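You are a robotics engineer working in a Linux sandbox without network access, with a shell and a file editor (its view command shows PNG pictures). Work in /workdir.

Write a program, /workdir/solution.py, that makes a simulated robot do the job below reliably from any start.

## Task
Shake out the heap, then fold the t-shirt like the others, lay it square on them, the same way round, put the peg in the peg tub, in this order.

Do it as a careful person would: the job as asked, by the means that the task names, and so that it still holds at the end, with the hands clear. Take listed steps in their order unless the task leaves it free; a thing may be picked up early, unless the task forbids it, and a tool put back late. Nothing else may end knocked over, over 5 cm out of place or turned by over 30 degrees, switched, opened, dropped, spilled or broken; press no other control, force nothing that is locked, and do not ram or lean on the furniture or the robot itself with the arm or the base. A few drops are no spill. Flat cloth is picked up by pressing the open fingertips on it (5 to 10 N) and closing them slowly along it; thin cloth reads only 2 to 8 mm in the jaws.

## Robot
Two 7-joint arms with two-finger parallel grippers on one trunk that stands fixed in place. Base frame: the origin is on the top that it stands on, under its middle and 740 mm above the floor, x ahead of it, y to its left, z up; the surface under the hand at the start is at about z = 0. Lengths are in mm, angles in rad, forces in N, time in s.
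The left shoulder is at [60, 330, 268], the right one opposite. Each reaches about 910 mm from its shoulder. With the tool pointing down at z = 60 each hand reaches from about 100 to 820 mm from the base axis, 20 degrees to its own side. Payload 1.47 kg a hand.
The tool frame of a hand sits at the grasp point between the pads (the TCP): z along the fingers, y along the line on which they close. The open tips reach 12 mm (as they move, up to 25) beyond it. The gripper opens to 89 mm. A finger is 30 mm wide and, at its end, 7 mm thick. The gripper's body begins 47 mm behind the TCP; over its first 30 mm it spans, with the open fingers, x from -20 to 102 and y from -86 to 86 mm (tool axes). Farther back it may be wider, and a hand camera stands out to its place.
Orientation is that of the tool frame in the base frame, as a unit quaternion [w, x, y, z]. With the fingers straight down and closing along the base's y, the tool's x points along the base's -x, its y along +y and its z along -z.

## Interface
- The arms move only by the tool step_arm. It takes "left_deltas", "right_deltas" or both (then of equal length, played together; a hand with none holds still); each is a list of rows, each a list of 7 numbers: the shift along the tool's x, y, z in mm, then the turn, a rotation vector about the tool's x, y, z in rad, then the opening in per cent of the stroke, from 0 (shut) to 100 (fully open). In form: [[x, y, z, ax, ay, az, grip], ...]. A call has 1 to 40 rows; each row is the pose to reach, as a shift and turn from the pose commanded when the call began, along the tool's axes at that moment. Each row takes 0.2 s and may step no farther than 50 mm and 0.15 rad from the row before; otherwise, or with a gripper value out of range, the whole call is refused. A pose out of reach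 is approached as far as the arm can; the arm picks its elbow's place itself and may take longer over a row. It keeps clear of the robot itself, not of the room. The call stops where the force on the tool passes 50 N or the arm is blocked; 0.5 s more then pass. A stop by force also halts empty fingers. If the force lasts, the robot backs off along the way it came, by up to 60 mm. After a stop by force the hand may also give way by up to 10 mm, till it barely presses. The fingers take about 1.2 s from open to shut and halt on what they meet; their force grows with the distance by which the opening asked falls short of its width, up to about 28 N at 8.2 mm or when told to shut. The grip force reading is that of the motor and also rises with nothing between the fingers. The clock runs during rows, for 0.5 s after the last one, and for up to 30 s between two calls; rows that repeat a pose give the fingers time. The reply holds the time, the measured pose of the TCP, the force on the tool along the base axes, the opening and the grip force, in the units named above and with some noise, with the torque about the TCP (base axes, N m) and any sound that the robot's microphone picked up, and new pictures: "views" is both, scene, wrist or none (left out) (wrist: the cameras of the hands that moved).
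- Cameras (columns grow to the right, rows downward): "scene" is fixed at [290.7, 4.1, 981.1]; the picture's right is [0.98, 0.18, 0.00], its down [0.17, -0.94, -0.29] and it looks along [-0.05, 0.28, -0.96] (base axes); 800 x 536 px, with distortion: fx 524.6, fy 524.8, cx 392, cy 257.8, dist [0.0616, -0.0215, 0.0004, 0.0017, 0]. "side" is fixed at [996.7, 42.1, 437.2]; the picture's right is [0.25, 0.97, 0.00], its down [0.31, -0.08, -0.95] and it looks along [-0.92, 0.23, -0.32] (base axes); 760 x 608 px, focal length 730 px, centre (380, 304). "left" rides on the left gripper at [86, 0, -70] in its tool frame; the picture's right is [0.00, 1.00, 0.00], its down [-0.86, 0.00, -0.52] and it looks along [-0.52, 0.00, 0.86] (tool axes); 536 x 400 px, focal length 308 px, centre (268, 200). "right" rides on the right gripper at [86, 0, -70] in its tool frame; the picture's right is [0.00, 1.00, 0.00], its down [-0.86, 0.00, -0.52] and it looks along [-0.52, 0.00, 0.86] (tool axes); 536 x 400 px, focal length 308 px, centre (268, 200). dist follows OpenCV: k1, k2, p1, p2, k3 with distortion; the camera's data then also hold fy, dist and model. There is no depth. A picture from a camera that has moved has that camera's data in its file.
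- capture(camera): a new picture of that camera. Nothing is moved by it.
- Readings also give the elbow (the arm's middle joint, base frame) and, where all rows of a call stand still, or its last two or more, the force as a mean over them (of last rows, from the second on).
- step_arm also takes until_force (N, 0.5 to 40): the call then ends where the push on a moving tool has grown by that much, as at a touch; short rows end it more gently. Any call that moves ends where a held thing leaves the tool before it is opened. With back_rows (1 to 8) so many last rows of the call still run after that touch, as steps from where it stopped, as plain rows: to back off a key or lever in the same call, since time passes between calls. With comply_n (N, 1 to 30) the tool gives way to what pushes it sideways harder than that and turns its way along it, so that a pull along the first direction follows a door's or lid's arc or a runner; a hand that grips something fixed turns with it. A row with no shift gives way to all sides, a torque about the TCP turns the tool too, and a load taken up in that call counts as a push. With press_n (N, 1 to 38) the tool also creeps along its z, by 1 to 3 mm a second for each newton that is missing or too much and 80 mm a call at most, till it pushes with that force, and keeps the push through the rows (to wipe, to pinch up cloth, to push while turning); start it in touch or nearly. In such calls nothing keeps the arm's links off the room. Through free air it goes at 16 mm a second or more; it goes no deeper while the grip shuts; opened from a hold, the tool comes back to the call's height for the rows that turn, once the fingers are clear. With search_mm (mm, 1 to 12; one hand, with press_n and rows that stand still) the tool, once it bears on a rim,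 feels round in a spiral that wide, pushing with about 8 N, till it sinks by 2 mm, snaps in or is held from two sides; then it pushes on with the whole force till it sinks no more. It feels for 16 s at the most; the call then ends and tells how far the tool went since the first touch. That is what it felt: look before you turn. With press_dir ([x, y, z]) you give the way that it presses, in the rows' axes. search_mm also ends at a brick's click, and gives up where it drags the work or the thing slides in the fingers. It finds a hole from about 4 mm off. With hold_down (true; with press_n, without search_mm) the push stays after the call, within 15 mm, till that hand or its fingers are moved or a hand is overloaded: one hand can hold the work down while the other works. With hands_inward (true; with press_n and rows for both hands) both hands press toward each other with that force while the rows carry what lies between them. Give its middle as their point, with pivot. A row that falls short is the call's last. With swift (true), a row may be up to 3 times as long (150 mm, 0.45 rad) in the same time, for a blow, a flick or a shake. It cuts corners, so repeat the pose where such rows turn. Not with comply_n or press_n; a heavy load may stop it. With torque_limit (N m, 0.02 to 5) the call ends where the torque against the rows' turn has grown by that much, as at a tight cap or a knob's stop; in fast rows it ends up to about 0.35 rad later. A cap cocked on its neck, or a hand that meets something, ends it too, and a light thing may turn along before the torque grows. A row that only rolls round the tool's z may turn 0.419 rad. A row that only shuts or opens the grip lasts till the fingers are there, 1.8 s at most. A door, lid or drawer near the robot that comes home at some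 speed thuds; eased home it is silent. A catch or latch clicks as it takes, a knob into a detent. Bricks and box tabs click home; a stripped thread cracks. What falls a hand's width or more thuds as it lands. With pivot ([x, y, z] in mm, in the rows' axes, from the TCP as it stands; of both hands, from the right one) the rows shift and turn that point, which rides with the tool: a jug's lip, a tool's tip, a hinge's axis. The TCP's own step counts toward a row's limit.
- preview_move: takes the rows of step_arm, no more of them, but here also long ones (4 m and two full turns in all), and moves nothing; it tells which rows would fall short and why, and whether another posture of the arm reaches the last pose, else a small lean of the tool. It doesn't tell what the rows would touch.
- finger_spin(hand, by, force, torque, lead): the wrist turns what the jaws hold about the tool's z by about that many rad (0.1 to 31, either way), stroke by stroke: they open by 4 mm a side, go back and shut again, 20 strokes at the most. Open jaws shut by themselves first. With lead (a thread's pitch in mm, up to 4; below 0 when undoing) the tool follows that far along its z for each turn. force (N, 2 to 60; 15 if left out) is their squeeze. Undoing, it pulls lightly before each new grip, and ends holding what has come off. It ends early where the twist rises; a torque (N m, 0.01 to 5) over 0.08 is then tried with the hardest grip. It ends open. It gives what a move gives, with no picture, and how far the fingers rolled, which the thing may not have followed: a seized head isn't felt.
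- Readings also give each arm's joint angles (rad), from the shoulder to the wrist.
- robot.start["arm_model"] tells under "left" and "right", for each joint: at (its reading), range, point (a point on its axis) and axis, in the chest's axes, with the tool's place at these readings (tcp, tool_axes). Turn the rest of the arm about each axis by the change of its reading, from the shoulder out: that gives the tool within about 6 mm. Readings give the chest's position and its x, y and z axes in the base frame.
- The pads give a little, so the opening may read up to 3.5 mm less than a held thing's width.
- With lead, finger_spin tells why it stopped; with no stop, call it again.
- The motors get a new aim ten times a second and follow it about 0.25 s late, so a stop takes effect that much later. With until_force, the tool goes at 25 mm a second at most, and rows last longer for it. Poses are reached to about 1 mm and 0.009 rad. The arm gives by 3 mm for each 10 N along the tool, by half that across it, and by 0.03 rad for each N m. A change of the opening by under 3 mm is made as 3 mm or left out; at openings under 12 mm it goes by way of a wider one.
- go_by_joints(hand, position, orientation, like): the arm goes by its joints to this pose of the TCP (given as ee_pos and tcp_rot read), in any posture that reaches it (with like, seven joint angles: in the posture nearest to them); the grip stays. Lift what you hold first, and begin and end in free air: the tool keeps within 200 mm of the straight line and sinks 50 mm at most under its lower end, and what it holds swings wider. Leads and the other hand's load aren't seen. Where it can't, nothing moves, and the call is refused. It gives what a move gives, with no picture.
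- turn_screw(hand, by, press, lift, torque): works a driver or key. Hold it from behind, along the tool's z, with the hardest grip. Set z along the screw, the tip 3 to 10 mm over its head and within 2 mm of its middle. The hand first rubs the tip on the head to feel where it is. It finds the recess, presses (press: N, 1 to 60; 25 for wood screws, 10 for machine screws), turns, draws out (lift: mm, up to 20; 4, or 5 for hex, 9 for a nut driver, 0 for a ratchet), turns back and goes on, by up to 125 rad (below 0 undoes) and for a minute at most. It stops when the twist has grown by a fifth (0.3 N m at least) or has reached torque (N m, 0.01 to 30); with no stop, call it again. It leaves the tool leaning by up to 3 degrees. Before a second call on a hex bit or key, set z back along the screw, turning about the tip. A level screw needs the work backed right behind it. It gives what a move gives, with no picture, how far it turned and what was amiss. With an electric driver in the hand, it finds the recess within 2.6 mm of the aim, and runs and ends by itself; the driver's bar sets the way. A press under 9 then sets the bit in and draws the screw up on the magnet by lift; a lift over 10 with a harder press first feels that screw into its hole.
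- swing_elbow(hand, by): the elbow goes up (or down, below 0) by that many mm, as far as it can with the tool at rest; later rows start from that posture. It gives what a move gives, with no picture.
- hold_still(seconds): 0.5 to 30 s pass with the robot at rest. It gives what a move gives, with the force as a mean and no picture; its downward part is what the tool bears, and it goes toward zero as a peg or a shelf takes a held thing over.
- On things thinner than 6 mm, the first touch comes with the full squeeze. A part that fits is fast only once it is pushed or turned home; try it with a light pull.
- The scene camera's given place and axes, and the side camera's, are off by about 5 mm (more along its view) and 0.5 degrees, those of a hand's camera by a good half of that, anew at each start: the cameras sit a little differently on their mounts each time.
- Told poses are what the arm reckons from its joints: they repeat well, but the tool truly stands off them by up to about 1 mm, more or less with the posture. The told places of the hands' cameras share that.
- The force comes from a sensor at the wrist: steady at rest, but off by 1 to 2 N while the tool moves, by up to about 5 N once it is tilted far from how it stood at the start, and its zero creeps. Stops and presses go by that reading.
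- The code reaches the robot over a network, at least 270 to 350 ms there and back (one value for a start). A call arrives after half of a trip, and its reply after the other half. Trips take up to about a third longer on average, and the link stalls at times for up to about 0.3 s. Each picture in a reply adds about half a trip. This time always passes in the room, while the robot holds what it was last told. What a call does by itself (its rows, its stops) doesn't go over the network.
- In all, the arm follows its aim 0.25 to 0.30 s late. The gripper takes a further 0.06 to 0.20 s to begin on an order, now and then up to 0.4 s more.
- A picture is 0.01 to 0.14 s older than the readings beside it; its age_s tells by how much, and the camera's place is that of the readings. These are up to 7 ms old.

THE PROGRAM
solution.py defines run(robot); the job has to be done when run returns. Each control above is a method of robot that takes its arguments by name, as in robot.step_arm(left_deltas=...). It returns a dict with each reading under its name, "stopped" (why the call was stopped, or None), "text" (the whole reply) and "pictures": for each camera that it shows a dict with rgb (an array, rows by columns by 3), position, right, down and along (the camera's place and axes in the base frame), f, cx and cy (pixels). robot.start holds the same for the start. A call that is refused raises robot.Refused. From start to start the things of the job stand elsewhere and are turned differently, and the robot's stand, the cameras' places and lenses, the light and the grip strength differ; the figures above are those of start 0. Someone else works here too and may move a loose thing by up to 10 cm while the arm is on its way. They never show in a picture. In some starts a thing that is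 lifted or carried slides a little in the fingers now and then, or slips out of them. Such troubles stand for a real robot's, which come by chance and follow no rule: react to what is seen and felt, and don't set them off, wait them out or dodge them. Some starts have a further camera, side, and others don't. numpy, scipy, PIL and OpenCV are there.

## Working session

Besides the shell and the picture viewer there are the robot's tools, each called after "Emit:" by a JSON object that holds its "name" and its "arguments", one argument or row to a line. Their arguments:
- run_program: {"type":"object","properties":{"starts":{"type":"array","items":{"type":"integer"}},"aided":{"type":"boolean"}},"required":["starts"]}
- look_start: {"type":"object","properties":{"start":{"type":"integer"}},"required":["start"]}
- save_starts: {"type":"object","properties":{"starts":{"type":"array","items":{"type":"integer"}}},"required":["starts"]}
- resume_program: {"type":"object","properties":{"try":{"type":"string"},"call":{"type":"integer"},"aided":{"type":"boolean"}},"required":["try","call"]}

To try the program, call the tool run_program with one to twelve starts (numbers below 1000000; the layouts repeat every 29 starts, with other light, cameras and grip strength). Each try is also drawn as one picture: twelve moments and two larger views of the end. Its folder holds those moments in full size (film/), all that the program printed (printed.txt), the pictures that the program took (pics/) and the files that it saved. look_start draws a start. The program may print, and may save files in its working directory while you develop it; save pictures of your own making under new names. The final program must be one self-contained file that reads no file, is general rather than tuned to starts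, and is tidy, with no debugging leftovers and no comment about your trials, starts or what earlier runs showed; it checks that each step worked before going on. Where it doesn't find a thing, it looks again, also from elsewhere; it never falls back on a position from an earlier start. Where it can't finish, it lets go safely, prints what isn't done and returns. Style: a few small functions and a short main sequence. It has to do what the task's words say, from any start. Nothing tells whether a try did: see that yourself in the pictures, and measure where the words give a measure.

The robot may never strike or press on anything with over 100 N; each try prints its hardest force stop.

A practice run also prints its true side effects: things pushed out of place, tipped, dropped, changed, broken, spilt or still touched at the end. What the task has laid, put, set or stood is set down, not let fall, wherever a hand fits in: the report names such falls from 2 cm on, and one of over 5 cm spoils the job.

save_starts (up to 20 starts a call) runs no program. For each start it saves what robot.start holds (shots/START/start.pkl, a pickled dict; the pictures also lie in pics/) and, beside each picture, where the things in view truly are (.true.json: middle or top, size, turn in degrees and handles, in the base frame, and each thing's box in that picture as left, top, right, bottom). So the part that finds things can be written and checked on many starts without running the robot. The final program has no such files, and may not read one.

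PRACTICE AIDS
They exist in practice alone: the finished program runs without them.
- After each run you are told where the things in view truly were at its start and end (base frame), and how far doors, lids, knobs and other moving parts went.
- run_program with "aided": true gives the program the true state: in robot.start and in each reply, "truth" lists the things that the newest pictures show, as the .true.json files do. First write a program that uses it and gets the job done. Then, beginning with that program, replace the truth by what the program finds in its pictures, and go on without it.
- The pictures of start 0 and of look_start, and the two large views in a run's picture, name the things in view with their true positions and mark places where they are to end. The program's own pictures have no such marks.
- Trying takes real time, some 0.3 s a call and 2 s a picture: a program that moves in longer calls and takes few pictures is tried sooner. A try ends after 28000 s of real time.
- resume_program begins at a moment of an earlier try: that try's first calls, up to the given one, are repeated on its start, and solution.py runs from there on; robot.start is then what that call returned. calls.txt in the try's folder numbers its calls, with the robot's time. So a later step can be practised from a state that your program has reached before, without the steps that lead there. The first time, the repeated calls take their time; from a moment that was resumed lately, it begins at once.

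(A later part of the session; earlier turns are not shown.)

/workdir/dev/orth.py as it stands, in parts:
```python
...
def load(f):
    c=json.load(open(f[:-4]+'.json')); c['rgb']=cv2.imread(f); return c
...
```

```bash
cd /workdir && cat src/job.py
```

```text
# ---------------------------------------------------------------- the table

#          height of its outline, least area, camera height for a good look
THINGS = {"shirt": (3, 9000, 540), "pile": (38, 17000, 360), "tub": (48, 7500, 360), "peg": (10, 550, 360)}


class Table:
    """Where the things were last seen and where there is room."""

    def __init__(self, arms):
        self.arms, self.wood, self.seen, self.top = arms, {}, {}, None

    def sight(self, camera):
        picture = self.arms.robot.capture(camera=camera)["pictures"][camera]
        if camera not in self.wood:
            self.wood[camera] = wood_colour(picture)
        return Sight(picture, self.wood[camera])

    def survey(self, x=370):
        """Looks over the whole table with both hands' cameras and the fixed one."""
        def view(hand, y):
            return {hand: [view_pose(np.array([x, SIDE[hand] * y]), 520, SIDE[hand] * np.pi / 2)]}
        self.arms.move({**view("left", 430), **view("right", 430)}, rest=2)
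        sights = [self.sight(camera) for camera in ("scene", *HANDS)]
        for hand in HANDS:
            self.arms.park(OTHER[hand])
            self.arms.move(view(hand, 150), rest=2)
            sights.append(self.sight(hand))
        self.top = ndimage.binary_opening(np.any([s.mask("table", 0) for s in sights], axis=0), iterations=4)
        for kind, (z, least, _) in THINGS.items():
            mask = max((largest(s.mask(kind, z)) for s in sights), key=area)
            if area(mask) > least / 2:
                self.seen[kind] = mask

    def look(self, xy, height, offset=(0.0, 0.0)):
        """A picture from above xy; slanted only where no arm gets there."""
        def cost(way):
            camera = way[0][:2] + rotation(way[0]).apply(CAMERA - [0, 0, TIP])[:2]
            wrist = way[0][:2] + WRIST * way[0][4:6]
            return 0.3 * norm(camera - xy - offset) + max(190 - wrist[0], 0) + max(abs(wrist[1]) - 450, 0)
        hand, way = self.arms.choose([[view_pose(xy, height, a, offset - slant * height * unit(a))]
                                      for a in np.arange(-10, 11) * np.pi / 8 for slant in (0, 0.2, 0.4)], cost)
        self.arms.move({hand: way}, rest=2)
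        return self.sight(hand)

    def find(self, kind, z=None, height=None):
        """A picture with the thing in its middle, and the thing's patch on the table."""
        z, least, height = z or THINGS[kind][0], THINGS[kind][1], height or THINGS[kind][2]
        for attempt in range(5):
            if kind not in self.seen:
                self.survey(370 + 30 * attempt)
                continue
            aim = middle(self.seen.pop(kind))
            sight = self.look(aim, height)
            mask = largest(sight.mask(kind, z))
            if area(mask) > least / 3:
                self.seen[kind] = mask
                if area(mask) > least and norm(middle(mask) - aim) < 35:
                    return sight, mask
        raise Trouble(f"the {kind} was not found")

    def expect(self, kind, xy):
        self.seen[kind] = norm(GRID - xy) < 80

    def room(self):
        """A map of the distance to the table's edge or to anything on it but the shirt; below zero in them."""
        free = self.top.copy()
        for kind in self.seen.keys() - {"shirt"}:
            free &= ndimage.distance_transform_edt(~self.seen[kind]) * CELL > 25
        return CELL * (ndimage.distance_transform_edt(free) - ndimage.distance_transform_edt(~free))

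    def place_for(self, shape, direction):
        """Where to end a lay, as a frame along the drag, so that the half outline given lies clear and in reach."""
        half = np.concatenate([np.linspace(a, b, 5) for a, b in zip(shape, shape[1:])])
        covered = np.concatenate([half * [1, k] for k in np.linspace(-1, 1, 7)])
        ends = np.moveaxis(np.mgrid[160:700:8, -160:280:8], 0, -1).reshape(-1, 1, 2)
        room, options = self.room(), []
        for turn in np.linspace(-0.45, 0.45, 7):
            frame = Frame((0, 0), direction + turn)
            clear = np.minimum(room[cells(ends + frame.world(covered))], 20)
            cost = 12 * abs(turn) - clear.min(axis=1) - 4 * clear.mean(axis=1) + 0.03 * abs(ends[:, 0, 1])
            for hand in HANDS:
                side = SIDE[hand] * np.cos(direction) * BODY_WIDTH / 2
                places = ends + frame.world([(0, side), (half[:, 0].min(), side)])
                far = norm(places - SHOULDER[hand])
                cost += (0.0008 * np.maximum(280 - far, 0) ** 2 + 0.15 * np.maximum(far - 560, 0)
                         + 0.5 * np.maximum(150 - places[..., 0], 0)).sum(axis=1)
            options.append((cost.min(), Frame(ends[cost.argmin(), 0], frame.angle)))
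        return min(options, key=lambda option: option[0])[1]


# ---------------------------------------------------------------- shaking out

# Half outlines of the laid shirt, from where the hands end: held by its hem, and by other corners
BY_HEM = np.array([(18, 0), (18, 126), (-165, 126), (-168, 165), (-232, 192), (-270, 105), (-310, 45), (-310, 0)])
BY_TIPS = np.array([(5, 0), (5, 190), (-45, 170), (-50, 130), (-255, 135), (-255, 0)])


def both(frame, along, z, span, lean=0.0):
    """Both hands side by side across the frame's axis, with their cameras outward."""
    across = wrap(frame.angle, np.pi) + np.pi / 2
    return {h: pose(frame.world((along, 0)) + SIDE[h] * span / 2 * unit(across), z,
                    across - np.pi * (h == "right"), 0, lean * frame.axes[0]) for h in HANDS}


def in_turn(*steps):
    return {h: [step[h] for step in steps] for h in steps[0]}


def pinch_poses(points):
    """A pinch for each hand at two points, closing across the line between them."""
    right, left = sorted(points, key=lambda xy: xy[1])
    across = angle_of(left - right)
    return {"left": pose(left, 0, across, 40), "right": pose(right, 0, across - np.pi, 40)}


def spread(arms, table, points, shape, direction):
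    """Lifts the shirt at two points, pulls it taut, shakes it and drags it flat; gives the places of letting go."""
    end, length = table.place_for(shape, direction), 22 - shape[:, 0].min()
    poses = pinch_poses(points)
    arms.go({h: [changed(p, (0, 0, 170))] for h, p in poses.items()})
    if not arms.pinch(poses):
        raise Trouble("a corner was not caught")
    aloft, high, span = end.moved((-0.45 * length, 0)), length + 100, norm(points[0] - points[1]) - 10
    lifted = {h: changed(p, (0, 0, 110), 0) for h, p in poses.items()}
    arms.go(in_turn(lifted, both(aloft, 0, high, span)), rest=1)
    arms.move(in_turn(both(aloft, 0, high, SLEEVE_SPAN)), step=4, until_force=1.6)
    span = norm(arms.now("left")[:2] - arms.now("right")[:2]) - 6
    if not arms.holding(*HANDS):
        raise Trouble("the shirt slipped out of a hand")
    arms.go(in_turn(both(aloft, 0, high, span - 15)))
    beats = [(30, 60), (30, 60), (-30, -50), (-30, -50)] * 2 + [(0, 0)] * 3
    arms.play(in_turn(*[{h: changed(arms.now(h), (dx, 0, dz)) for h in HANDS} for dx, dz in beats]), swift=True)
    lean = 0.4 * max(np.cos(end.angle), 0)
    last = both(end, 0, 15, min(span, SLEEVE_SPAN - 55))
    arms.go(in_turn(both(aloft, 0, high, span)), rest=2)
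    arms.go(in_turn(both(end, 20 - length, length + 40, span, lean), both(end, -length, length, span, lean),
                    both(end, -70, 85, span), last), step=35)
    arms.release(*HANDS, sweep=(*35 * end.axes[0], -7) if shape is BY_HEM else (0, 0, 0))
    return np.array([p[:2] for p in last.values()])


def slide(arms, start, end, top):
    """Presses the open fingers lightly on the cloth and takes it along the table from one frame to another."""
    turn = wrap(end.angle - start.angle)
    turns = (turn, turn - 2 * np.pi * np.sign(turn))
    hand, (first, last) = arms.choose([[pose(start.origin, 0, h, 100), pose(end.origin, 0, h + t, 100)]
                                       for h in headings(start.angle + np.pi / 2) for t in turns])
    arms.go({hand: [changed(first, (0, 0, 150)), changed(first, (0, 0, top))]})
    arms.move({hand: [changed(first, (0, 0, -12))]}, step=8, until_force=2)
    arms.move({hand: [changed(last, (0, 0, arms.now(hand)[2]))]}, step=15, press_n=4)
    arms.go({hand: [changed(arms.now(hand), (0, 0, 150))]})


def choose_tips(table, mask, used):
    """Two corners to lift a crumpled shirt by, other than those just let go."""
    centre = middle(mask)
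    height = max(400, 1.6 * np.ptp(GRID[mask], axis=0).max())
    masks = [largest(table.look(centre, min(height, 540), 130 * unit(a)).mask("shirt", 3)) for a in np.arange(4) * np.pi / 2]
    masks = [m for m in masks if area(m) > 0.6 * area(mask)]
    for pair in tip_pairs(masks if len(masks) > 2 else [mask] * 2):
        if norm(pair[0] - pair[1]) > 165 and not (norm(pair[:, None] - used).min(axis=1) < 60).all():
            return [inside_corner(mask, tip, 17) for tip in pair]
    raise Trouble("no corners to take the shirt by")


def is_flat(body, mask):
    u, v = body.local(GRID[mask]).T
    width = np.diff(edges(body, mask, np.arange(30, 160, 20))).min()
    return width > BODY_WIDTH - 15 and u.max() > BODY_LENGTH - 18 and min(v.max(), -v.min()) > BODY_WIDTH / 2 + 22


def front_is_up(sight, body, mask):
    """Of a shirt with its top turned over, the flap shows the other side; with no flap to see, it is a guess."""
    length = body.local(GRID[mask])[:, 0].max()
    if length > BODY_LENGTH - 25:
        return neckline(sight, body.moved((length, 0)).turned(np.pi), 4) > 0.55
    return not any(neckline(sight, body.moved((u, 0)), 8) > 0.8 for u in np.arange(60, length - 80, 25))


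def shake_out(arms, table):
    """Ends with the shirt flat on its front; gives the frame of its body."""
    used = np.zeros((1, 2))
    for _ in range(9):
        sight, mask = table.find("shirt")
        hem = find_hem(mask)
        try:
            if middle(mask)[0] < 220:
                slide(arms, Frame(middle(mask), 0), Frame(middle(mask) * (0, 0.5) + (350, 0), 0), 60)
                table.expect("shirt", middle(mask) * (0, 0.5) + (350, 0))
                continue
            if hem is None:
                used = spread(arms, table, choose_tips(table, mask, used), BY_TIPS, 0.0)
                continue
            edge = Frame(hem.mean(axis=0), angle_of(hem[1] - hem[0]) + np.pi / 2)
            body = body_frame(mask, edge)
            front = front_is_up(sight, body, mask)
            if is_flat(body, mask) and not front:
                return body, mask
            points = hem + edge.turned(0).world([(10, -5), (10, 5)]) - edge.origin
            used = spread(arms, table, points, BY_HEM, 0.0 if front == (np.cos(edge.angle) > 0) else np.pi)
        except Trouble as trouble:
            print("again:", trouble)
            let_go(arms, table)
    raise Trouble("the shirt would not lie flat")


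def let_go(arms, table):
    """Sets down whatever the hands hold, where the shirt last lay, and takes them away."""
    holding = [h for h in HANDS if arms.holding(h)]
    arms.release(*[h for h in HANDS if h not in holding]) if len(holding) < 2 else None
    if holding and max(arms.now(h)[2] for h in holding) > 40:
        end = table.place_for(BY_TIPS, 0.0)
        span = norm(arms.now("left")[:2] - arms.now("right")[:2]) if len(holding) > 1 else 150
        ways = in_turn(both(end, -200, 330, span), both(end, -40, 25, span))
        arms.move({h: ways[h] for h in holding})
    if holding:
        arms.release(*holding)


# ---------------------------------------------------------------- folding

def headings(closing):
    """All the headings at which the fingers close along that direction."""
    return wrap(closing, np.pi) + np.pi * np.arange(-1.5, 2)


def arch(start, end, low):
    """Shares of the way, places along it and heights at which an edge goes over without dragging the rest."""
    return [(k, start + (end - start) * k, (0.45 * abs(end - start) + 8) * (1 - abs(2 * k - 1) ** 1.5) + low * k)
            for k in np.linspace(0, 1, 9)]


def turn_over(arms, ways, opening, direction):
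    """Pinches the cloth at the first poses, takes it through the others and strokes its end flat."""
    for _ in range(3):
        if arms.pinch({h: changed(way[0], grip=opening) for h, way in ways.items()}):
            arms.move({h: way[1:] for h, way in ways.items()}, step=25)
            return arms.release(*ways, opening=24, sweep=(*25 * direction, 0))
        arms.release(*ways, opening=opening)
    raise Trouble("an edge was not caught")


def fold_in(arms, edge, depth):
    """Folds an edge over with one hand, along a line that deep in the cloth; the frame points inward."""
    hand, way = arms.choose([[pose(edge.world((s, 0)), z, heading, 0, 0.5 * k * edge.axes[0])
                              for k, s, z in arch(8, 2 * depth - 17, 18)] for heading in headings(edge.angle)])
    turn_over(arms, {hand: way}, 30, edge.axes[0])


HEM_AT, HEM_DEPTH, HALF, AIM, HEM_FIRST = 35, 50, 73, 0.0, True


def fold_sides(arms, table, body, mask):
    """Folds in each side, hem corner first, then sleeve; gives the strip's frame and patch."""
    for side in (1, -1):
        for at_hem in (HEM_FIRST, not HEM_FIRST):
            u, v = body.local(GRID[mask]).T * [[1], [side]]
            station = HEM_AT if at_hem else u[(u > 150) & (v > v[u > 150].max() - 40)].mean()
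            edge = v[abs(u - station) < 8].max()
            depth = HEM_DEPTH if at_hem and HEM_FIRST else edge - np.median(v[u > u.max() - 10]) - HALF
            if depth > 22:
                fold_in(arms, body.moved((station, side * edge)).turned(-side * (np.pi / 2 - AIM * (not at_hem))), depth)
                mask = table.find("shirt", z=8)[1]
    return body_frame(mask, body), mask


def fold_in_half(arms, table, body, mask):
    """Takes the hem up to the collar with both hands."""
    length, span = body.local(GRID[mask])[:, 0].max(), np.ptp(edges(body, mask, [15])) - 44
    lean = 0.5 * max(np.cos(body.angle), 0)
    arms.park(*HANDS)
    turn_over(arms, in_turn(*[both(body, s, z, span, k * lean) for k, s, z in arch(10, length - 42, 28)]), 38, body.axes[0])
    return find_packet(table, body.moved((0.75 * length, 0)).turned(np.pi))


def find_packet(table, rough, z=22):
    """The folded shirt's frame, pointing to its fold as the rough one does, and its length and width."""
    table.expect("shirt", rough.origin)
    frame, size = rectangle(table.find("shirt", z=z, height=380 + z)[1])
    turns = int(np.round(wrap(rough.angle - frame.angle) / (np.pi / 2)))
    return frame.turned(turns * np.pi / 2), np.roll(size, turns)


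# ---------------------------------------------------------------- onto the pile

# A hanging packet is laid down through these places: along it from its middle, and above the surface
LAYING = ((-125, 195), (-110, 160), (-85, 130), (-50, 97), (-15, 67), (20, 39), (52, 15), (64, 7))


def flip_onto(arms, packet, size, target, height):
    """Lifts the packet by its fold with both hands and lays it down turned over, collar up."""
    span = size[1] - 50
    lift = [both(packet, size[0] / 2 - back, z, span) for back, z in ((10, 0), (30, 85), (110, 225))]
    lay = [both(target, s, height + z, span, 0.7 if height else 0.4) for s, z in LAYING]
    arms.park(*HANDS)
    arms.can_reach(in_turn(*lift, *lay))
    if not arms.pinch({h: changed(p, grip=50) for h, p in lift[0].items()}, thickness=4):
        raise Trouble("the folded shirt was not caught")
    arms.go(in_turn(*lift[1:], lay[0]), step=30, rest=3)
    arms.go(in_turn(*lay[1:]), step=20)
    arms.release(*HANDS)


def drag_up(arms, packet, size, pile):
    """Draws the packet by its fold from the table before the pile up onto it, with one hand."""
    start = pile.local(packet.origin)[0] + size[0] / 2
    steps = ((start - 5, 50, 0.1), (start + 15, 100, 0.3), (-25, 100, 0.5), (25, 70, 0.6), (68, 48, 0.6))
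    hand, way = arms.choose([[pose(packet.world((size[0] / 2 - 10, 0)), 0, heading, 0)]
                             + [pose(pile.world((s, 0)), z, heading + wrap(pile.angle - packet.angle), 0, lean * pile.axes[0])
                                for s, z, lean in steps] for heading in headings(packet.angle)])
    if not arms.pinch({hand: changed(way[0], grip=50)}, thickness=4):
        raise Trouble("the folded shirt was not caught")
    arms.go({hand: way[1:]}, step=15)
    arms.release(hand)


def stack(arms, table, packet, size):
    """Lays the packet on the pile, collar up and the same way round."""
    if np.cos(packet.angle) > 0:
        turned = Frame(packet.world((120, 0)), np.pi)
        slide(arms, packet, turned, 20)
        packet, size = find_packet(table, turned)
    pile, pile_size, _ = folded_shirt(*table.find("pile"), PILE_HEIGHT)
    if max(norm(pile.origin - shoulder) for shoulder in SHOULDER.values()) < 800:
        flip_onto(arms, packet, size, pile, PILE_HEIGHT)
    else:
        flip_onto(arms, packet, size, Frame(packet.origin, 0.0), 0)
        before = pile.moved((-(size[0] + pile_size[0]) / 2 - 50, 0))
        slide(arms, find_packet(table, Frame(packet.origin, 0.0))[0], before, 20)
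        drag_up(arms, *find_packet(table, before), pile)
    return pile


# ---------------------------------------------------------------- the peg

def crosswise(mask):
    """The frame across the middle of a long patch."""
    points = GRID[mask] - GRID[mask].mean(axis=0)
    return Frame(GRID[mask].mean(axis=0), angle_of(np.linalg.svd(points, full_matrices=False)[2][1]))


def carry_peg(arms, table, peg, tub):
    hand, (grasp, lower) = arms.choose([[pose(peg.origin, 2, h, 55), pose(tub.origin, 6, h + wrap(tub.angle - h, np.pi / 2), 0)]
                                        for h in headings(peg.angle)])
    arms.go({hand: [changed(grasp, (0, 0, 130)), changed(grasp, (0, 0, 35))]}, rest=2)
    if area(table.sight(hand).mask("peg", 10) & (abs(peg.local(GRID)) < (16, 45)).all(axis=-1)) < 600:
        raise Trouble("the peg is no longer where it was")
    arms.move({hand: [changed(grasp, (0, 0, 24)), grasp]}, step=8, until_force=8)
    arms.move({hand: [changed(arms.now(hand), grip=0)]}, rest=2)
    if not 10 < arms.width(hand) < 26:
        raise Trouble("the peg was not caught")
    arms.go({hand: [changed(grasp, (0, 0, 66), 0), changed(lower, (0, 0, 62))]}, step=30)
    arms.move({hand: [lower]}, step=8, until_force=4)
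    arms.release(hand, opening=38)


def put_peg(arms, table):
    for _ in range(6):
        sight, mask = table.find("tub")
        tub, peg = rectangle(mask)[0], largest(sight.mask("peg", 10))
        if area(peg) > 400 and abs(tub.local(GRID[peg])).max() < 56:
            return
        try:
            carry_peg(arms, table, crosswise(table.find("peg")[1]), tub)
        except Trouble as trouble:
            print("again:", trouble)
            arms.release(*HANDS, opening=55)
    raise Trouble("the peg is not in its tub")


def run(robot):
    arms = Arms(robot)
    table = Table(arms)
    table.survey()
    body, mask = shake_out(arms, table)
    packet, size = fold_in_half(arms, table, *fold_sides(arms, table, body, mask))
    pile = stack(arms, table, packet, size)
    find_packet(table, pile, PILE_HEIGHT + 18)
    put_peg(arms, table)
    arms.park(*HANDS)
```

```bash
cd /workdir && cat dev/dbg.py dev/f2.py build.sh dev/fin.py dev/lib.py; ls runs | tail -30
```

```text
import time as _time
_LOG = []
def _log(*a):
    with open("log.txt", "a") as f: print(*a, file=f)
class Spy:
    def __init__(self, robot):
        self._r, self.start, self.Refused, self.t0, self.n = robot, robot.start, robot.Refused, _time.time(), 0
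    def __getattr__(self, name):
        f = getattr(self._r, name)
        def call(*a, **k):
            try:
                r = f(*a, **k)
            except self.Refused as e:
                _log("REFUSED", name, e); raise
            if name == "preview_move":
                _log("PREVIEW", r["text"][:400].replace("\n", " | ")); return r
            self.n += 1
            if name == "capture":
                _log(self.n, "capture", k); return r
            extra = [l[:200] for l in r.get("text", "").split("\n") if not l.startswith(("t:", "left_", "right_", "chest", "left joints", "right joints"))]
            s = [t for t in r.get("truth", None) or [] if "yellow" in t["name"]]
            s = f"{np.array(s[0]['own_corners']).astype(int).tolist()} open {s[0]['lies_open']} top {s[0]['top_z']}" if s else ""
            hands = [h for h in HANDS if h + "_deltas" in k] or HANDS
            _log(self.n, name[:4], r.get("t"), *[f"{h[0]}{np.round(r[h+'_ee_pos']).astype(int).tolist()} F{r[h+'_force']} w{r[h+'_width']} e{np.round(r[h+'_elbow']).astype(int).tolist()}" for h in hands if h + "_ee_pos" in r], extra or "", s)
            return r
        return call
def _show(v):
    if isinstance(v, Frame): return f"F({v.origin[0]:.0f},{v.origin[1]:.0f},{np.degrees(v.angle):.0f})"
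    if isinstance(v, np.ndarray): return f"mask{area(v):.0f}" if v.ndim == 2 and v.shape[0] > 100 else str(np.round(v, 1).tolist())[:120]
    if isinstance(v, (tuple, list)): return "(" + ",".join(map(_show, v[:6])) + ")"
    if isinstance(v, (float, np.floating)): return f"{v:.2f}"
    return "" if isinstance(v, (Arms, Table, Sight)) else str(v)[:60]
def _traced(f):
    def g(*a, **k):
        _log(">>", f.__name__, _show(a))
        try: r = f(*a, **k)
        except Trouble as e:
            _log("!!", f.__name__, e); raise
        _log("<<", f.__name__, _show(r)); return r
    return g
def _told(f):
    def g(*a, **k):
        r = f(*a, **k); _log("==", f.__name__, _show(r)); return r
    return g
for _n in "spread choose_tips fold_in fold_sides fold_in_half stack slide flip_onto drag_up put_peg carry_peg let_go shake_out haul nudge tuck smooth".split():
    if _n in globals(): globals()[_n] = _traced(globals()[_n])
for _n in "find_hem is_flat front_is_up folded_shirt rectangle body_frame".split():
    if _n in globals(): globals()[_n] = _told(globals()[_n])
Table.place_for = _told(Table.place_for)
_run = run
def run(robot):
    spy = Spy(robot)
    try: _run(spy)
    except Exception:
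        import traceback; _log(traceback.format_exc()); print("CRASH", traceback.format_exc()[-300:])
    try: spy.capture(camera="side")
    except Exception: pass

import json, fcntl
def _pop():
    with open("/workdir/dev/queue.txt", "r+") as f:
        lines = f.read().split("\n"); f.seek(0); f.truncate(); f.write("\n".join(lines[1:]))
    return json.loads(lines[0] or "{}")
def _save(arms, cam, name):
    try: cv2.imwrite(name + ".jpg", arms.robot.capture(camera=cam)["pictures"][cam]["rgb"][:, :, ::-1])
    except Exception: pass
def _oblique(arms, xy, z, name, angles):
    for a in angles:
        u = unit(a); p = pose((0, 0), 0, a, 100, 0.25 * u)
        p[:3] = np.append(xy + 215 * u, z + 190) + rotation(p).apply([0, 0, TIP] - CAMERA)
        ways = [[np.append(p[:3], [p[3] + k * 2 * np.pi, *p[4:]])] for k in (-1, 0, 1)]
        hand, way = arms.choose(ways)
        if strain(hand, way[0]) < 30:
            arms.move({hand: [changed(way[0], (0, 0, 100)), way[0]]}, rest=1); _save(arms, hand, f"{name}{angles.index(a)}")
            arms.move({hand: [changed(way[0], (0, 0, 100))]})
_go = Arms.go
def _go2(self, ways, **k):
    _go(self, ways, **k)
    if k.get("rest") == 3: _save(self, "side", "hang")
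Arms.go = _go2
_put = put_peg
def put_peg(arms, table):
    if "pile" in table.seen: _oblique(arms, middle(table.seen["pile"]), 50, "obl", [1.9, -1.2, 0.5])
    _put(arms, table)
_run0 = run
def run(robot):
    P = _pop(); _log("PARAMS", P); globals().update(P)
    _run0(robot)
#!/bin/sh
cd /workdir
if [ "$1" = final ]; then cat src/motion.py src/vision.py src/job.py > solution.py
else cat src/motion.py src/vision.py src/job.py $1 dev/dbg.py > solution.py; fi
python3 -c "import solution" && wc -l solution.py
# fin.py RUN [starts]: per try: flat, strip, packet, on pile (+hang, oblique if W=1)
exec(open('/workdir/dev/lib.py').read())
PX=int(os.environ.get('H',196)); rows=[]
def fr(l): x,y,a=map(float,re.search(r'F\((.*?)\)',l).group(1).split(',')); return Frame((x,y),np.radians(a))
dirs=[f'/workdir/runs/{sys.argv[1]}_start{s}/' for s in sys.argv[2:]] or sorted(glob.glob(f'/workdir/runs/{sys.argv[1]}_start*/'),key=lambda d:int(d.split('start')[1][:-1]))
for d in dirs:
    r=d.split('start')[1][:-1]; lines=open(d+'log.txt').read().split('\n')
    caps=[l for l in lines if ' capture ' in l]
    fs=[f for f in sorted(glob.glob(d+'pics/*.png')) if not os.path.basename(f).startswith('000')][-len(caps):]
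    k=-1; M={}; pend=False; par=''; lays=sum(l.startswith('>> spread') for l in lines)
    for l in lines:
        if l.startswith('PARAMS'): par=re.sub(r"[{}' ]",'',l[7:])
        if ' capture ' in l:
            k+=1
            if pend and 'side' not in l: M[3]=(k,pile.turned(np.pi),58,130); pend=False
        if l.startswith('<< shake_out'): body=fr(l); M[0]=(k,body.moved((170,0)),6,200)
        if l.startswith('<< fold_sides'): M[1]=(k,fr(l).moved((170,0)),8,200)
        if l.startswith('<< fold_in_half'): M[2]=(k,fr(l).turned(np.pi),22,130)
        if l.startswith('<< stack'): pend=True; pile=fr(l)
    wood={c:wood_colour(L([f for f in fs if c in f][0])) for c in ('left','right')}; ims=[]; T=f"{r:>4} lays {lays} {par:12.12}"
    for j in range(4):
        if j not in M: ims.append(np.zeros((PX,PX,3),np.uint8)); continue
        k,F,z,half=M[j]; p=L(fs[k]); s=Sight(p,wood['left' if 'left' in fs[k] else 'right']); m=largest(s.mask('shirt',z)); S=2*half/PX
        q=F.local(GRID[m])
        if j==1: T+=f" strip w{np.diff(edges(F,m,np.array([12,100,170,240,290])-170))[:,0].round().astype(int)}"
        if j>1: T+=f" | u{q[:,0].min():.0f}..{q[:,0].max():.0f} v{q[:,1].min():.0f}..{q[:,1].max():.0f} a{area(m)/1000:.1f}"
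        G=F.world(half-S*np.moveaxis(np.mgrid[:PX,:PX],0,-1)); im=rgbmap(p,z,G).copy()
        a,b=(89,81.5) if z>8 else (170,81)
        if j: cv2.rectangle(im,(int((half-b)/S),int((half-a)/S)),(int((half+b)/S),int((half+a)/S)),(255,0,0),1)
        cv2.putText(im,r,(3,14),0,.5,(0,0,255)); ims.append(im)
    tops=re.findall(r'top (\d+)',"\n".join(lines)); print(T,'top',tops[-1] if tops else '')
    if os.environ.get('W'):
        ims=ims[2:]
        for n in ('hang','obl0','obl1','obl2'):
            im=cv2.imread(d+n+'.jpg')
            if im is None: im=np.zeros((PX,PX,3),np.uint8)
            elif n=='hang': im=im[180:608,0:428]
            else: im=im[40:330,123:413]
            ims.append(cv2.resize(im,(PX,PX),interpolation=cv2.INTER_AREA))
    rows+=ims
sheet(rows,6 if os.environ.get('W') else 8)
import pickle,glob,json,sys,re,os
for f in ('motion','vision','job'): exec(open(f'/workdir/src/{f}.py').read())
def P(f): return pickle.load(open(f,'rb'))
def L(f):
    c=json.load(open(f[:-4]+'.json')); c={k:(np.array(v) if isinstance(v,list) else v) for k,v in c.items() if v is not None}; c['rgb']=cv2.imread(f)[:,:,::-1]; return c
def rgbmap(p,z=2,G=None):
    s=Sight(p,0); s.colours=p['rgb'][:,:,::-1].astype(np.float32); return np.nan_to_num(s.at(GRID if G is None else G,z)).astype(np.uint8)
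class Canvas:
    def __init__(s,p,c,half,res=.8,z=2):
        s.c,s.half,s.res=np.array(c,float),half,res; n=int(2*half/res)
        G=s.c+half-res*np.moveaxis(np.mgrid[:n,:n],0,-1); s.im=rgbmap(p,z,G).copy()
    def px(s,xy): return np.round((s.c+s.half-np.asarray(xy))/s.res).astype(np.int32)[...,::-1]
    def line(s,pts,col=(255,0,0),closed=True): cv2.polylines(s.im,[np.ascontiguousarray(s.px(pts))],closed,col,1)
    def dot(s,xy,col=(0,0,255),t='',r=3): q=tuple(int(v) for v in s.px(xy)); cv2.circle(s.im,q,r,col,-1); cv2.putText(s.im,t,(q[0]+4,q[1]),0,.42,col,1)
    def text(s,t,row=0): cv2.putText(s.im,t,(3,14+15*row),0,.45,(0,0,255),1)
def sheet(ims,cols,out='/workdir/v/a.jpg'):
    ims=[getattr(i,'im',i) for i in ims]
    while len(ims)%cols: ims.append(0*ims[0])
    cv2.imwrite(out,np.vstack([np.hstack(ims[i:i+cols]) for i in range(0,len(ims),cols)]),[cv2.IMWRITE_JPEG_QUALITY,88])
def truth0(s):
    T={}
    for cam in ('scene','side','left','right'):
        for t in [v for v in json.load(open(f'/workdir/shots/{s%29}/pics/000_{cam}.true.json')).values() if isinstance(v,list)][0]:
            if 'centre' in t: T[t['name']]=t
    return T
015_start6
016_start0
017_start0
018_start6
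019_start0
019_start1
019_start12
019_start15
019_start2
019_start23
019_start26
019_start3
019_start4
019_start5
019_start7
019_start8
020_start1
021_start1
022_start0
022_start11
022_start12
022_start15
022_start16
022_start19
022_start2
022_start23
022_start4
022_start5
022_start7
022_start8
```

```bash
cd /workdir && grep -n -B14 -A3 "blocked\|force" runs/022_start12/log.txt | cut -c1-230 | tail -40; echo; grep -n -B8 -A3 "blocked\|force" runs/022_start11/log.txt | cut -c1-230 | tail -30; python3 - <<'E'
import pickle
s=pickle.load(open('/workdir/shots/0/start.pkl','rb'))
print(s['arm_model'])
E
```

```text
56-42 step 108.9 l[350, 111, 457] F[0.3, -0.1, -0.2] w2.4 e[-6, 284, 555] r[350, -112, 457] F[-0.5, 0.1, -0.6] w2.4 e[11, -317, 561]  [[349, -111, 438], [350, 112, 437], [410, 154, 176], [401, -127, 169]] open 0.29 top 451.0
57-43 step 110.4 l[349, 118, 457] F[0.2, -0.5, -0.2] w2.4 e[-9, 284, 554] r[349, -118, 457] F[0.0, 0.6, -0.5] w2.4 e[8, -318, 561]  [[348, -117, 437], [349, 119, 437], [298, 139, 173], [309, -136, 170]] open 0.14 top 450.0
--
80->> fold_in (,F(423,-163,92),130.54)
81-57 step 153.9 l[424, -155, 31] F[0.1, 0.0, 0.5] w26.5 e[213, 158, 457]  [[184, -124, 2], [181, 115, 10], [390, 88, 26], [426, -130, 1]] open 0.85 top 36.0
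82-58 step 161.4 l[425, -156, 28] F[0.0, 1.1, 7.2] w2.8 e[212, 156, 456]  [[185, -125, 3], [182, 114, 10], [390, 87, 26], [427, -141, 1]] open 0.85 top 36.0
83-59 step 165.6 l[412, 94, 35] F[0.0, -0.6, 0.6] w2.4 e[159, 291, 546]  [[245, -89, 5], [182, 114, 10], [394, 96, 20], [408, 61, 28]] open 0.56 top 35.0
84-60 step 169.1 l[410, 143, 159] F[0.1, -0.3, -0.2] w21.6 e[43, 324, 565]  [[263, -81, 4], [178, 115, 10], [388, 137, 27], [413, 82, 30]] open 0.57 top 40.0
85-<< fold_in None
86-61 step 172.2 l[289, -25, 446] F[0.2, 0.2, 0.0] w88.8 e[-42, 295, 545]  [[263, -81, 4], [178, 115, 10], [388, 137, 27], [413, 82, 30]] open 0.57 top 40.0
87-62 capture {'camera': 'left'}
88-63 step 174.6 l[293, 36, 446] F[0.4, -0.1, 0.0] w88.8 e[-77, 311, 532]  [[263, -81, 4], [178, 115, 10], [388, 137, 27], [413, 82, 30]] open 0.57 top 40.0
89-64 capture {'camera': 'left'}
90-== body_frame F(185,17,12)
91-<< fold_sides (F(185,17,12),mask55260)
92->> fold_in_half (,,F(185,17,12),mask55260)
93-65 step 178.7 l[411, 380, 316] F[0.1, -0.2, 0.2] w88.8 e[-5, 283, 555]  [[263, -81, 4], [178, 115, 10], [388, 137, 27], [413, 82, 30]] open 0.57 top 40.0
94:66 step 182.6 l[244, 167, 197] F[0.2, -0.1, 0.1] w33.6 e[-116, 340, 508] r[263, -138, 198] F[-0.1, -0.3, -0.4] w34.4 e[-76, -380, 528] ['the left upper arm leant on something, up to 65 N', 'hardest press of base, trunk or arm s
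95:!! fold_in_half stopped in row 9 (left hand): the arm was blocked (upper arm on something outside); the commanded pose is now the measured one
96-Traceback (most recent call last):
97-  File "solution.py", line 860, in run
98-    try: _run(spy)
--
111-    ~~~~~~~~~^^^^^^^^^^^^^^^^^^^^^^^^^^^^^^^^^^^^^^^^^^^^^^^^^^^^^^^^^^^^^^^^^^^^^^^^^^^^^^^^^^^^^^^^^^^^^^^^^^^^^^^^^^^^^^^
112-  File "solution.py", line 629, in turn_over
113-    if arms.pinch({h: changed(way[0], grip=opening) for h, way in ways.items()}):
114-       ~~~~~~~~~~^^^^^^^^^^^^^^^^^^^^^^^^^^^^^^^^^^^^^^^^^^^^^^^^^^^^^^^^^^^^^^^
115-  File "solution.py", line 211, in pinch
116-    self.go({h: [changed(p, (0, 0, z)) for z in (130, 30 + thickness, 14 + thickness, 6 + thickness)]
117-    ~~~~~~~^^^^^^^^^^^^^^^^^^^^^^^^^^^^^^^^^^^^^^^^^^^^^^^^^^^^^^^^^^^^^^^^^^^^^^^^^^^^^^^^^^^^^^^^^^
118-             for h, p in poses.items()})
119-             ^^^^^^^^^^^^^^^^^^^^^^^^^^^
120-  File "solution.py", line 795, in _go2
121-    _go(self, ways, **k)
122-    ~~~^^^^^^^^^^^^^^^^^
123-  File "solution.py", line 184, in go
124-    raise Trouble(self.reply["stopped"] or "a pose is out of reach")
125:<run_path>.Trouble: stopped in row 9 (left hand): the arm was blocked (upper arm on something outside); the commanded pose is now the measured one
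126-
127-67 capture {'camera': 'side'}

86-62 step 186.3 l[428, 174, 457] F[0.1, 0.0, -0.3] w3.7 e[58, 321, 566] r[395, -43, 456] F[0.2, 0.1, 0.2] w4.1 e[92, -298, 562]  [[394, -47, 448], [428, 169, 448], [455, 217, 168], [412, -85, 164]] open 0.15 top 448.0
87-63 step 190.5 l[428, 175, 457] F[0.0, -0.1, -0.1] w3.7 e[57, 320, 566] r[396, -43, 456] F[0.1, 0.0, -0.1] w4.1 e[91, -298, 562]  [[395, -46, 449], [427, 169, 448], [456, 215, 166], [435, -89, 169]] open 0.17 top 449.0
88-64 step 192.0 l[430, 181, 457] F[-0.1, -0.7, -0.1] w3.7 e[56, 321, 566] r[394, -49, 457] F[0.4, 0.4, -0.1] w4.1 e[86, -300, 563]  [[394, -52, 450], [429, 175, 448], [441, 210, 163], [404, -86, 165]] open 0.14 top 450.0
--
120-84 step 248.6 r[242, -24, 31] F[0.4, 0.1, 0.3] w26.5 e[80, -263, 557]  [[206, -21, 10], [237, 112, 14], [505, -1, 10], [478, -89, 25]] open 0.66 top 35.0
121-85 step 256.3 r[243, -22, 27] F[0.3, 0.9, 6.7] w3.1 e[78, -256, 556]  [[211, -12, 11], [233, 105, 13], [503, -1, 11], [477, -89, 25]] open 0.65 top 35.0
122-86 step 258.8 r[257, 60, 36] F[0.8, -1.0, 2.1] w2.7 e[60, -114, 473]  [[224, 61, 18], [233, 106, 14], [497, -2, 11], [454, -86, 27]] open 0.56 top 38.0
123-87 step 262.3 r[266, 108, 159] F[0.6, -1.2, 1.7] w20.7 e[68, -123, 481]  [[228, 58, 16], [233, 106, 13], [497, -2, 11], [457, -88, 26]] open 0.58 top 35.0
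124-<< fold_in None
125-88 step 265.2 r[330, 40, 446] F[-0.1, -0.4, -1.3] w88.4 e[91, -301, 563]  [[228, 58, 16], [233, 106, 13], [497, -2, 11], [457, -88, 26]] open 0.58 top 35.0
126-89 capture {'camera': 'right'}
127->> fold_in (,F(431,-105,73),127.01)
128:90 step 268.1 r[363, -130, 394] F[0.1, -0.2, -0.8] w88.4 e[133, -474, 518] ['the right forearm leant on something, up to 87 N', 'hardest press of base, trunk or arm so far: 54 N', 'stops so far: 1', 'stopped in row 6 (right ha
129:!! fold_in stopped in row 6 (right hand): the arm was blocked (forearm on something outside); the commanded pose is now the measured one
130:!! fold_sides stopped in row 6 (right hand): the arm was blocked (forearm on something outside); the commanded pose is now the measured one
131-Traceback (most recent call last):
132-  File "solution.py", line 860, in run
133-    try: _run(spy)
--
158-  File "solution.py", line 196, in park
159-    self.go(ways)
160-    ~~~~~~~^^^^^^
161-  File "solution.py", line 795, in _go2
162-    _go(self, ways, **k)
163-    ~~~^^^^^^^^^^^^^^^^^
164-  File "solution.py", line 184, in go
165-    raise Trouble(self.reply["stopped"] or "a pose is out of reach")
166:<run_path>.Trouble: stopped in row 6 (right hand): the arm was blocked (forearm on something outside); the commanded pose is now the measured one
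167-
168-91 capture {'camera': 'side'}
{'left': {'at': [-0.97145, -0.33493, 0.51225, 1.97013, 0.16354, 1.46939, 2.64121], 'range': [[-3.05433, 3.05433], [-2.02458, 2.05949], [-3.05433, 3.05433], [-0.05236, 3.15905], [-3.05433, 3.05433], [-1.65806, 3.10669], [-3.05433, 3.05433]], 'point': [[60.0, 330.0, 0.0], [60.0, 330.0, 0.0], [5.7, 250.5, 276.8], [51.3, 271.6, 291.8], [363.2, 427.8, 332.5], [363.2, 427.8, 332.5], [429.8, 464.1, 235.4]], 'axis': [[0.0, 0.0, -1.0], [-0.8257, 0.5641, 0.0], [0.1854, 0.2714, -0.9444], [-0.4586, 0.8739, 0.1611], [-0.8728, -0.477, 0.1032], [-0.4796, 0.8775, -0.0009], [0.0012, 0.0017, 1.0]], 'slides': [False, False, False, False, False, False, False], 'tcp': [429.6, 463.8, 85.6], 'tool_axes': [[-1.0, 0.0002, 0.0012], [0.0002, 1.0, -0.0017], [-0.0012, -0.0017, -1.0]]}, 'right': {'at': [0.55536, 0.04939, 0.29095, 1.66976, -0.01658, 1.42506, -2.29249], 'range': [[-3.05433, 3.05433], [-2.02458, 2.05949], [-3.05433, 3.05433], [-0.05236, 3.15905], [-3.05433, 3.05433], [-1.65806, 3.10669], [-3.05433, 3.05433]], 'point': [[60.0, -330.0, 0.0], [60.0, -330.0, 0.0], [72.3, -322.4, 292.7], [107.0, -283.1, 290.2], [339.4, -21.2, 317.0], [339.4, -21.2, 317.0], [389.8, 35.6, 219.9]], 'axis': [[0.0, 0.0, 1.0], [-0.5272, 0.8497, 0.0], [0.0419, 0.026, 0.9988], [-0.7486, 0.6629, 0.0142], [0.6544, 0.742, -0.1457], [-0.7502, 0.6612, -0.0023], [0.0014, -0.0018, -1.0]], 'slides': [False, False, False, False, False, False, False], 'tcp': [390.0, 35.4, 70.1], 'tool_axes': [[-1.0, 0.0007, -0.0014], [0.0007, 1.0, -0.0018], [0.0014, -0.0018, -1.0]]}}
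```

```bash
cd /workdir && cat runs/022_start0/log.txt | cut -c1-170 | sed -n 1,200p | grep -v "^[0-9]* step" | head -90; head -30 runs/022_start0/calls.txt | cut -c1-200; ls runs/022_start0
```

```text
PARAMS {}
2 capture {'camera': 'scene'}
3 capture {'camera': 'left'}
4 capture {'camera': 'right'}
7 capture {'camera': 'left'}
10 capture {'camera': 'right'}
>> shake_out (,)
13 capture {'camera': 'left'}
== find_hem None
>> choose_tips (,mask22311,[[0.0, 0.0]])
15 capture {'camera': 'left'}
17 capture {'camera': 'left'}
19 capture {'camera': 'left'}
21 capture {'camera': 'left'}
<< choose_tips ([404.9, 54.6],[276.1, 159.3])
>> spread (,,([404.9, 54.6],[276.1, 159.3]),[[5, 0], [5, 190], [-45, 170], [-50, 130], [-255, 135], [-255, 0]],0.00)
== place_for F(528,96,-0)
<< spread [[528.0, 256.0], [528.0, -64.0]]
34 capture {'camera': 'left'}
36 capture {'camera': 'left'}
== find_hem [[325.9, 226.1], [330.4, -13.2]]
== body_frame F(325,106,3)
== front_is_up True
== is_flat False
>> spread (,,[[336.0, 221.3], [340.3, -8.0]],[[18, 0], [18, 126], [-165, 126], [-168, 165], [-232, 192], [-270, 105], [-310, 45], [-310, 0]],0.00)
== place_for F(488,80,-17)
<< spread [[525.3, 200.7], [450.7, -40.7]]
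49 capture {'camera': 'left'}
51 capture {'camera': 'left'}
== find_hem [[478.6, -41.4], [547.1, 184.1]]
== body_frame F(515,66,162)
== front_is_up False
== is_flat True
<< shake_out (F(515,66,162),mask94399)
>> fold_sides (,,F(515,66,162),mask94399)
>> fold_in (,F(442,-44,72),50)
<< fold_in None
57 capture {'camera': 'left'}
>> fold_in (,F(253,-45,72),113.65)
<< fold_in None
63 capture {'camera': 'left'}
>> fold_in (,F(519,193,252),50)
<< fold_in None
69 capture {'camera': 'left'}
>> fold_in (,F(369,307,252),140.97)
<< fold_in None
75 capture {'camera': 'left'}
77 capture {'camera': 'left'}
== body_frame F(524,70,169)
<< fold_sides (F(524,70,169),mask46964)
>> fold_in_half (,,F(524,70,169),mask46964)
85 capture {'camera': 'left'}
== rectangle (F(271,120,-11),[164.7, 148.6])
<< fold_in_half (F(271,120,-11),[164.7, 148.6])
>> stack (,,F(271,120,-11),[164.7, 148.6])
>> slide (,F(271,120,-11),F(389,97,180),20)
<< slide None
91 capture {'camera': 'left'}
== rectangle (F(388,99,3),[163.5, 148.0])
94 capture {'camera': 'right'}
== rectangle (F(355,-162,6),[157.5, 148.1])
== folded_shirt (F(355,-162,6),[157.5, 148.1],0.97)
>> flip_onto (,F(388,99,183),[163.5, 148.0],F(355,-162,6),40.00)
PREVIEW every row is in reach
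99 capture {'camera': 'side'}
<< flip_onto None
<< stack F(355,-162,6)
104 capture {'camera': 'right'}
== rectangle (F(349,-162,6),[169.6, 150.3])
>> put_peg (,)
107 capture {'camera': 'left'}
111 capture {'camera': 'right'}
114 capture {'camera': 'right'}
118 capture {'camera': 'left'}
== rectangle (F(217,509,0),[106.5, 106.5])
120 capture {'camera': 'left'}
>> carry_peg (,,F(387,447,-173),F(217,509,0))
122 capture {'camera': 'left'}
<< carry_peg None
129 capture {'camera': 'left'}
== rectangle (F(217,509,-0),[106.6, 106.7])
<< put_peg None
131 capture {'camera': 'side'}
1 8.6 s step_arm
2 8.9 s capture
3 9.5 s capture
4 10.0 s capture
5 11.6 s step_arm
6 14.3 s step_arm
7 14.6 s capture
8 17.4 s step_arm
9 20.3 s step_arm
10 20.6 s capture
11 26.3 s step_arm
12 29.3 s step_arm
13 29.7 s capture
14 32.2 s step_arm
15 32.6 s capture
16 35.0 s step_arm
17 35.3 s capture
18 37.7 s step_arm
19 38.0 s capture
20 40.4 s step_arm
21 40.7 s capture
22 44.5 s step_arm
23 46.9 s step_arm
24 55.0 s step_arm
25 58.5 s step_arm
26 65.1 s step_arm
27 66.3 s step_arm
28 69.7 s step_arm
29 71.2 s step_arm
30 75.9 s step_arm
calls.txt
film
film.png
hang.jpg
log.txt
obl0.jpg
obl1.jpg
obl2.jpg
pics
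printed.txt
solution.py
```

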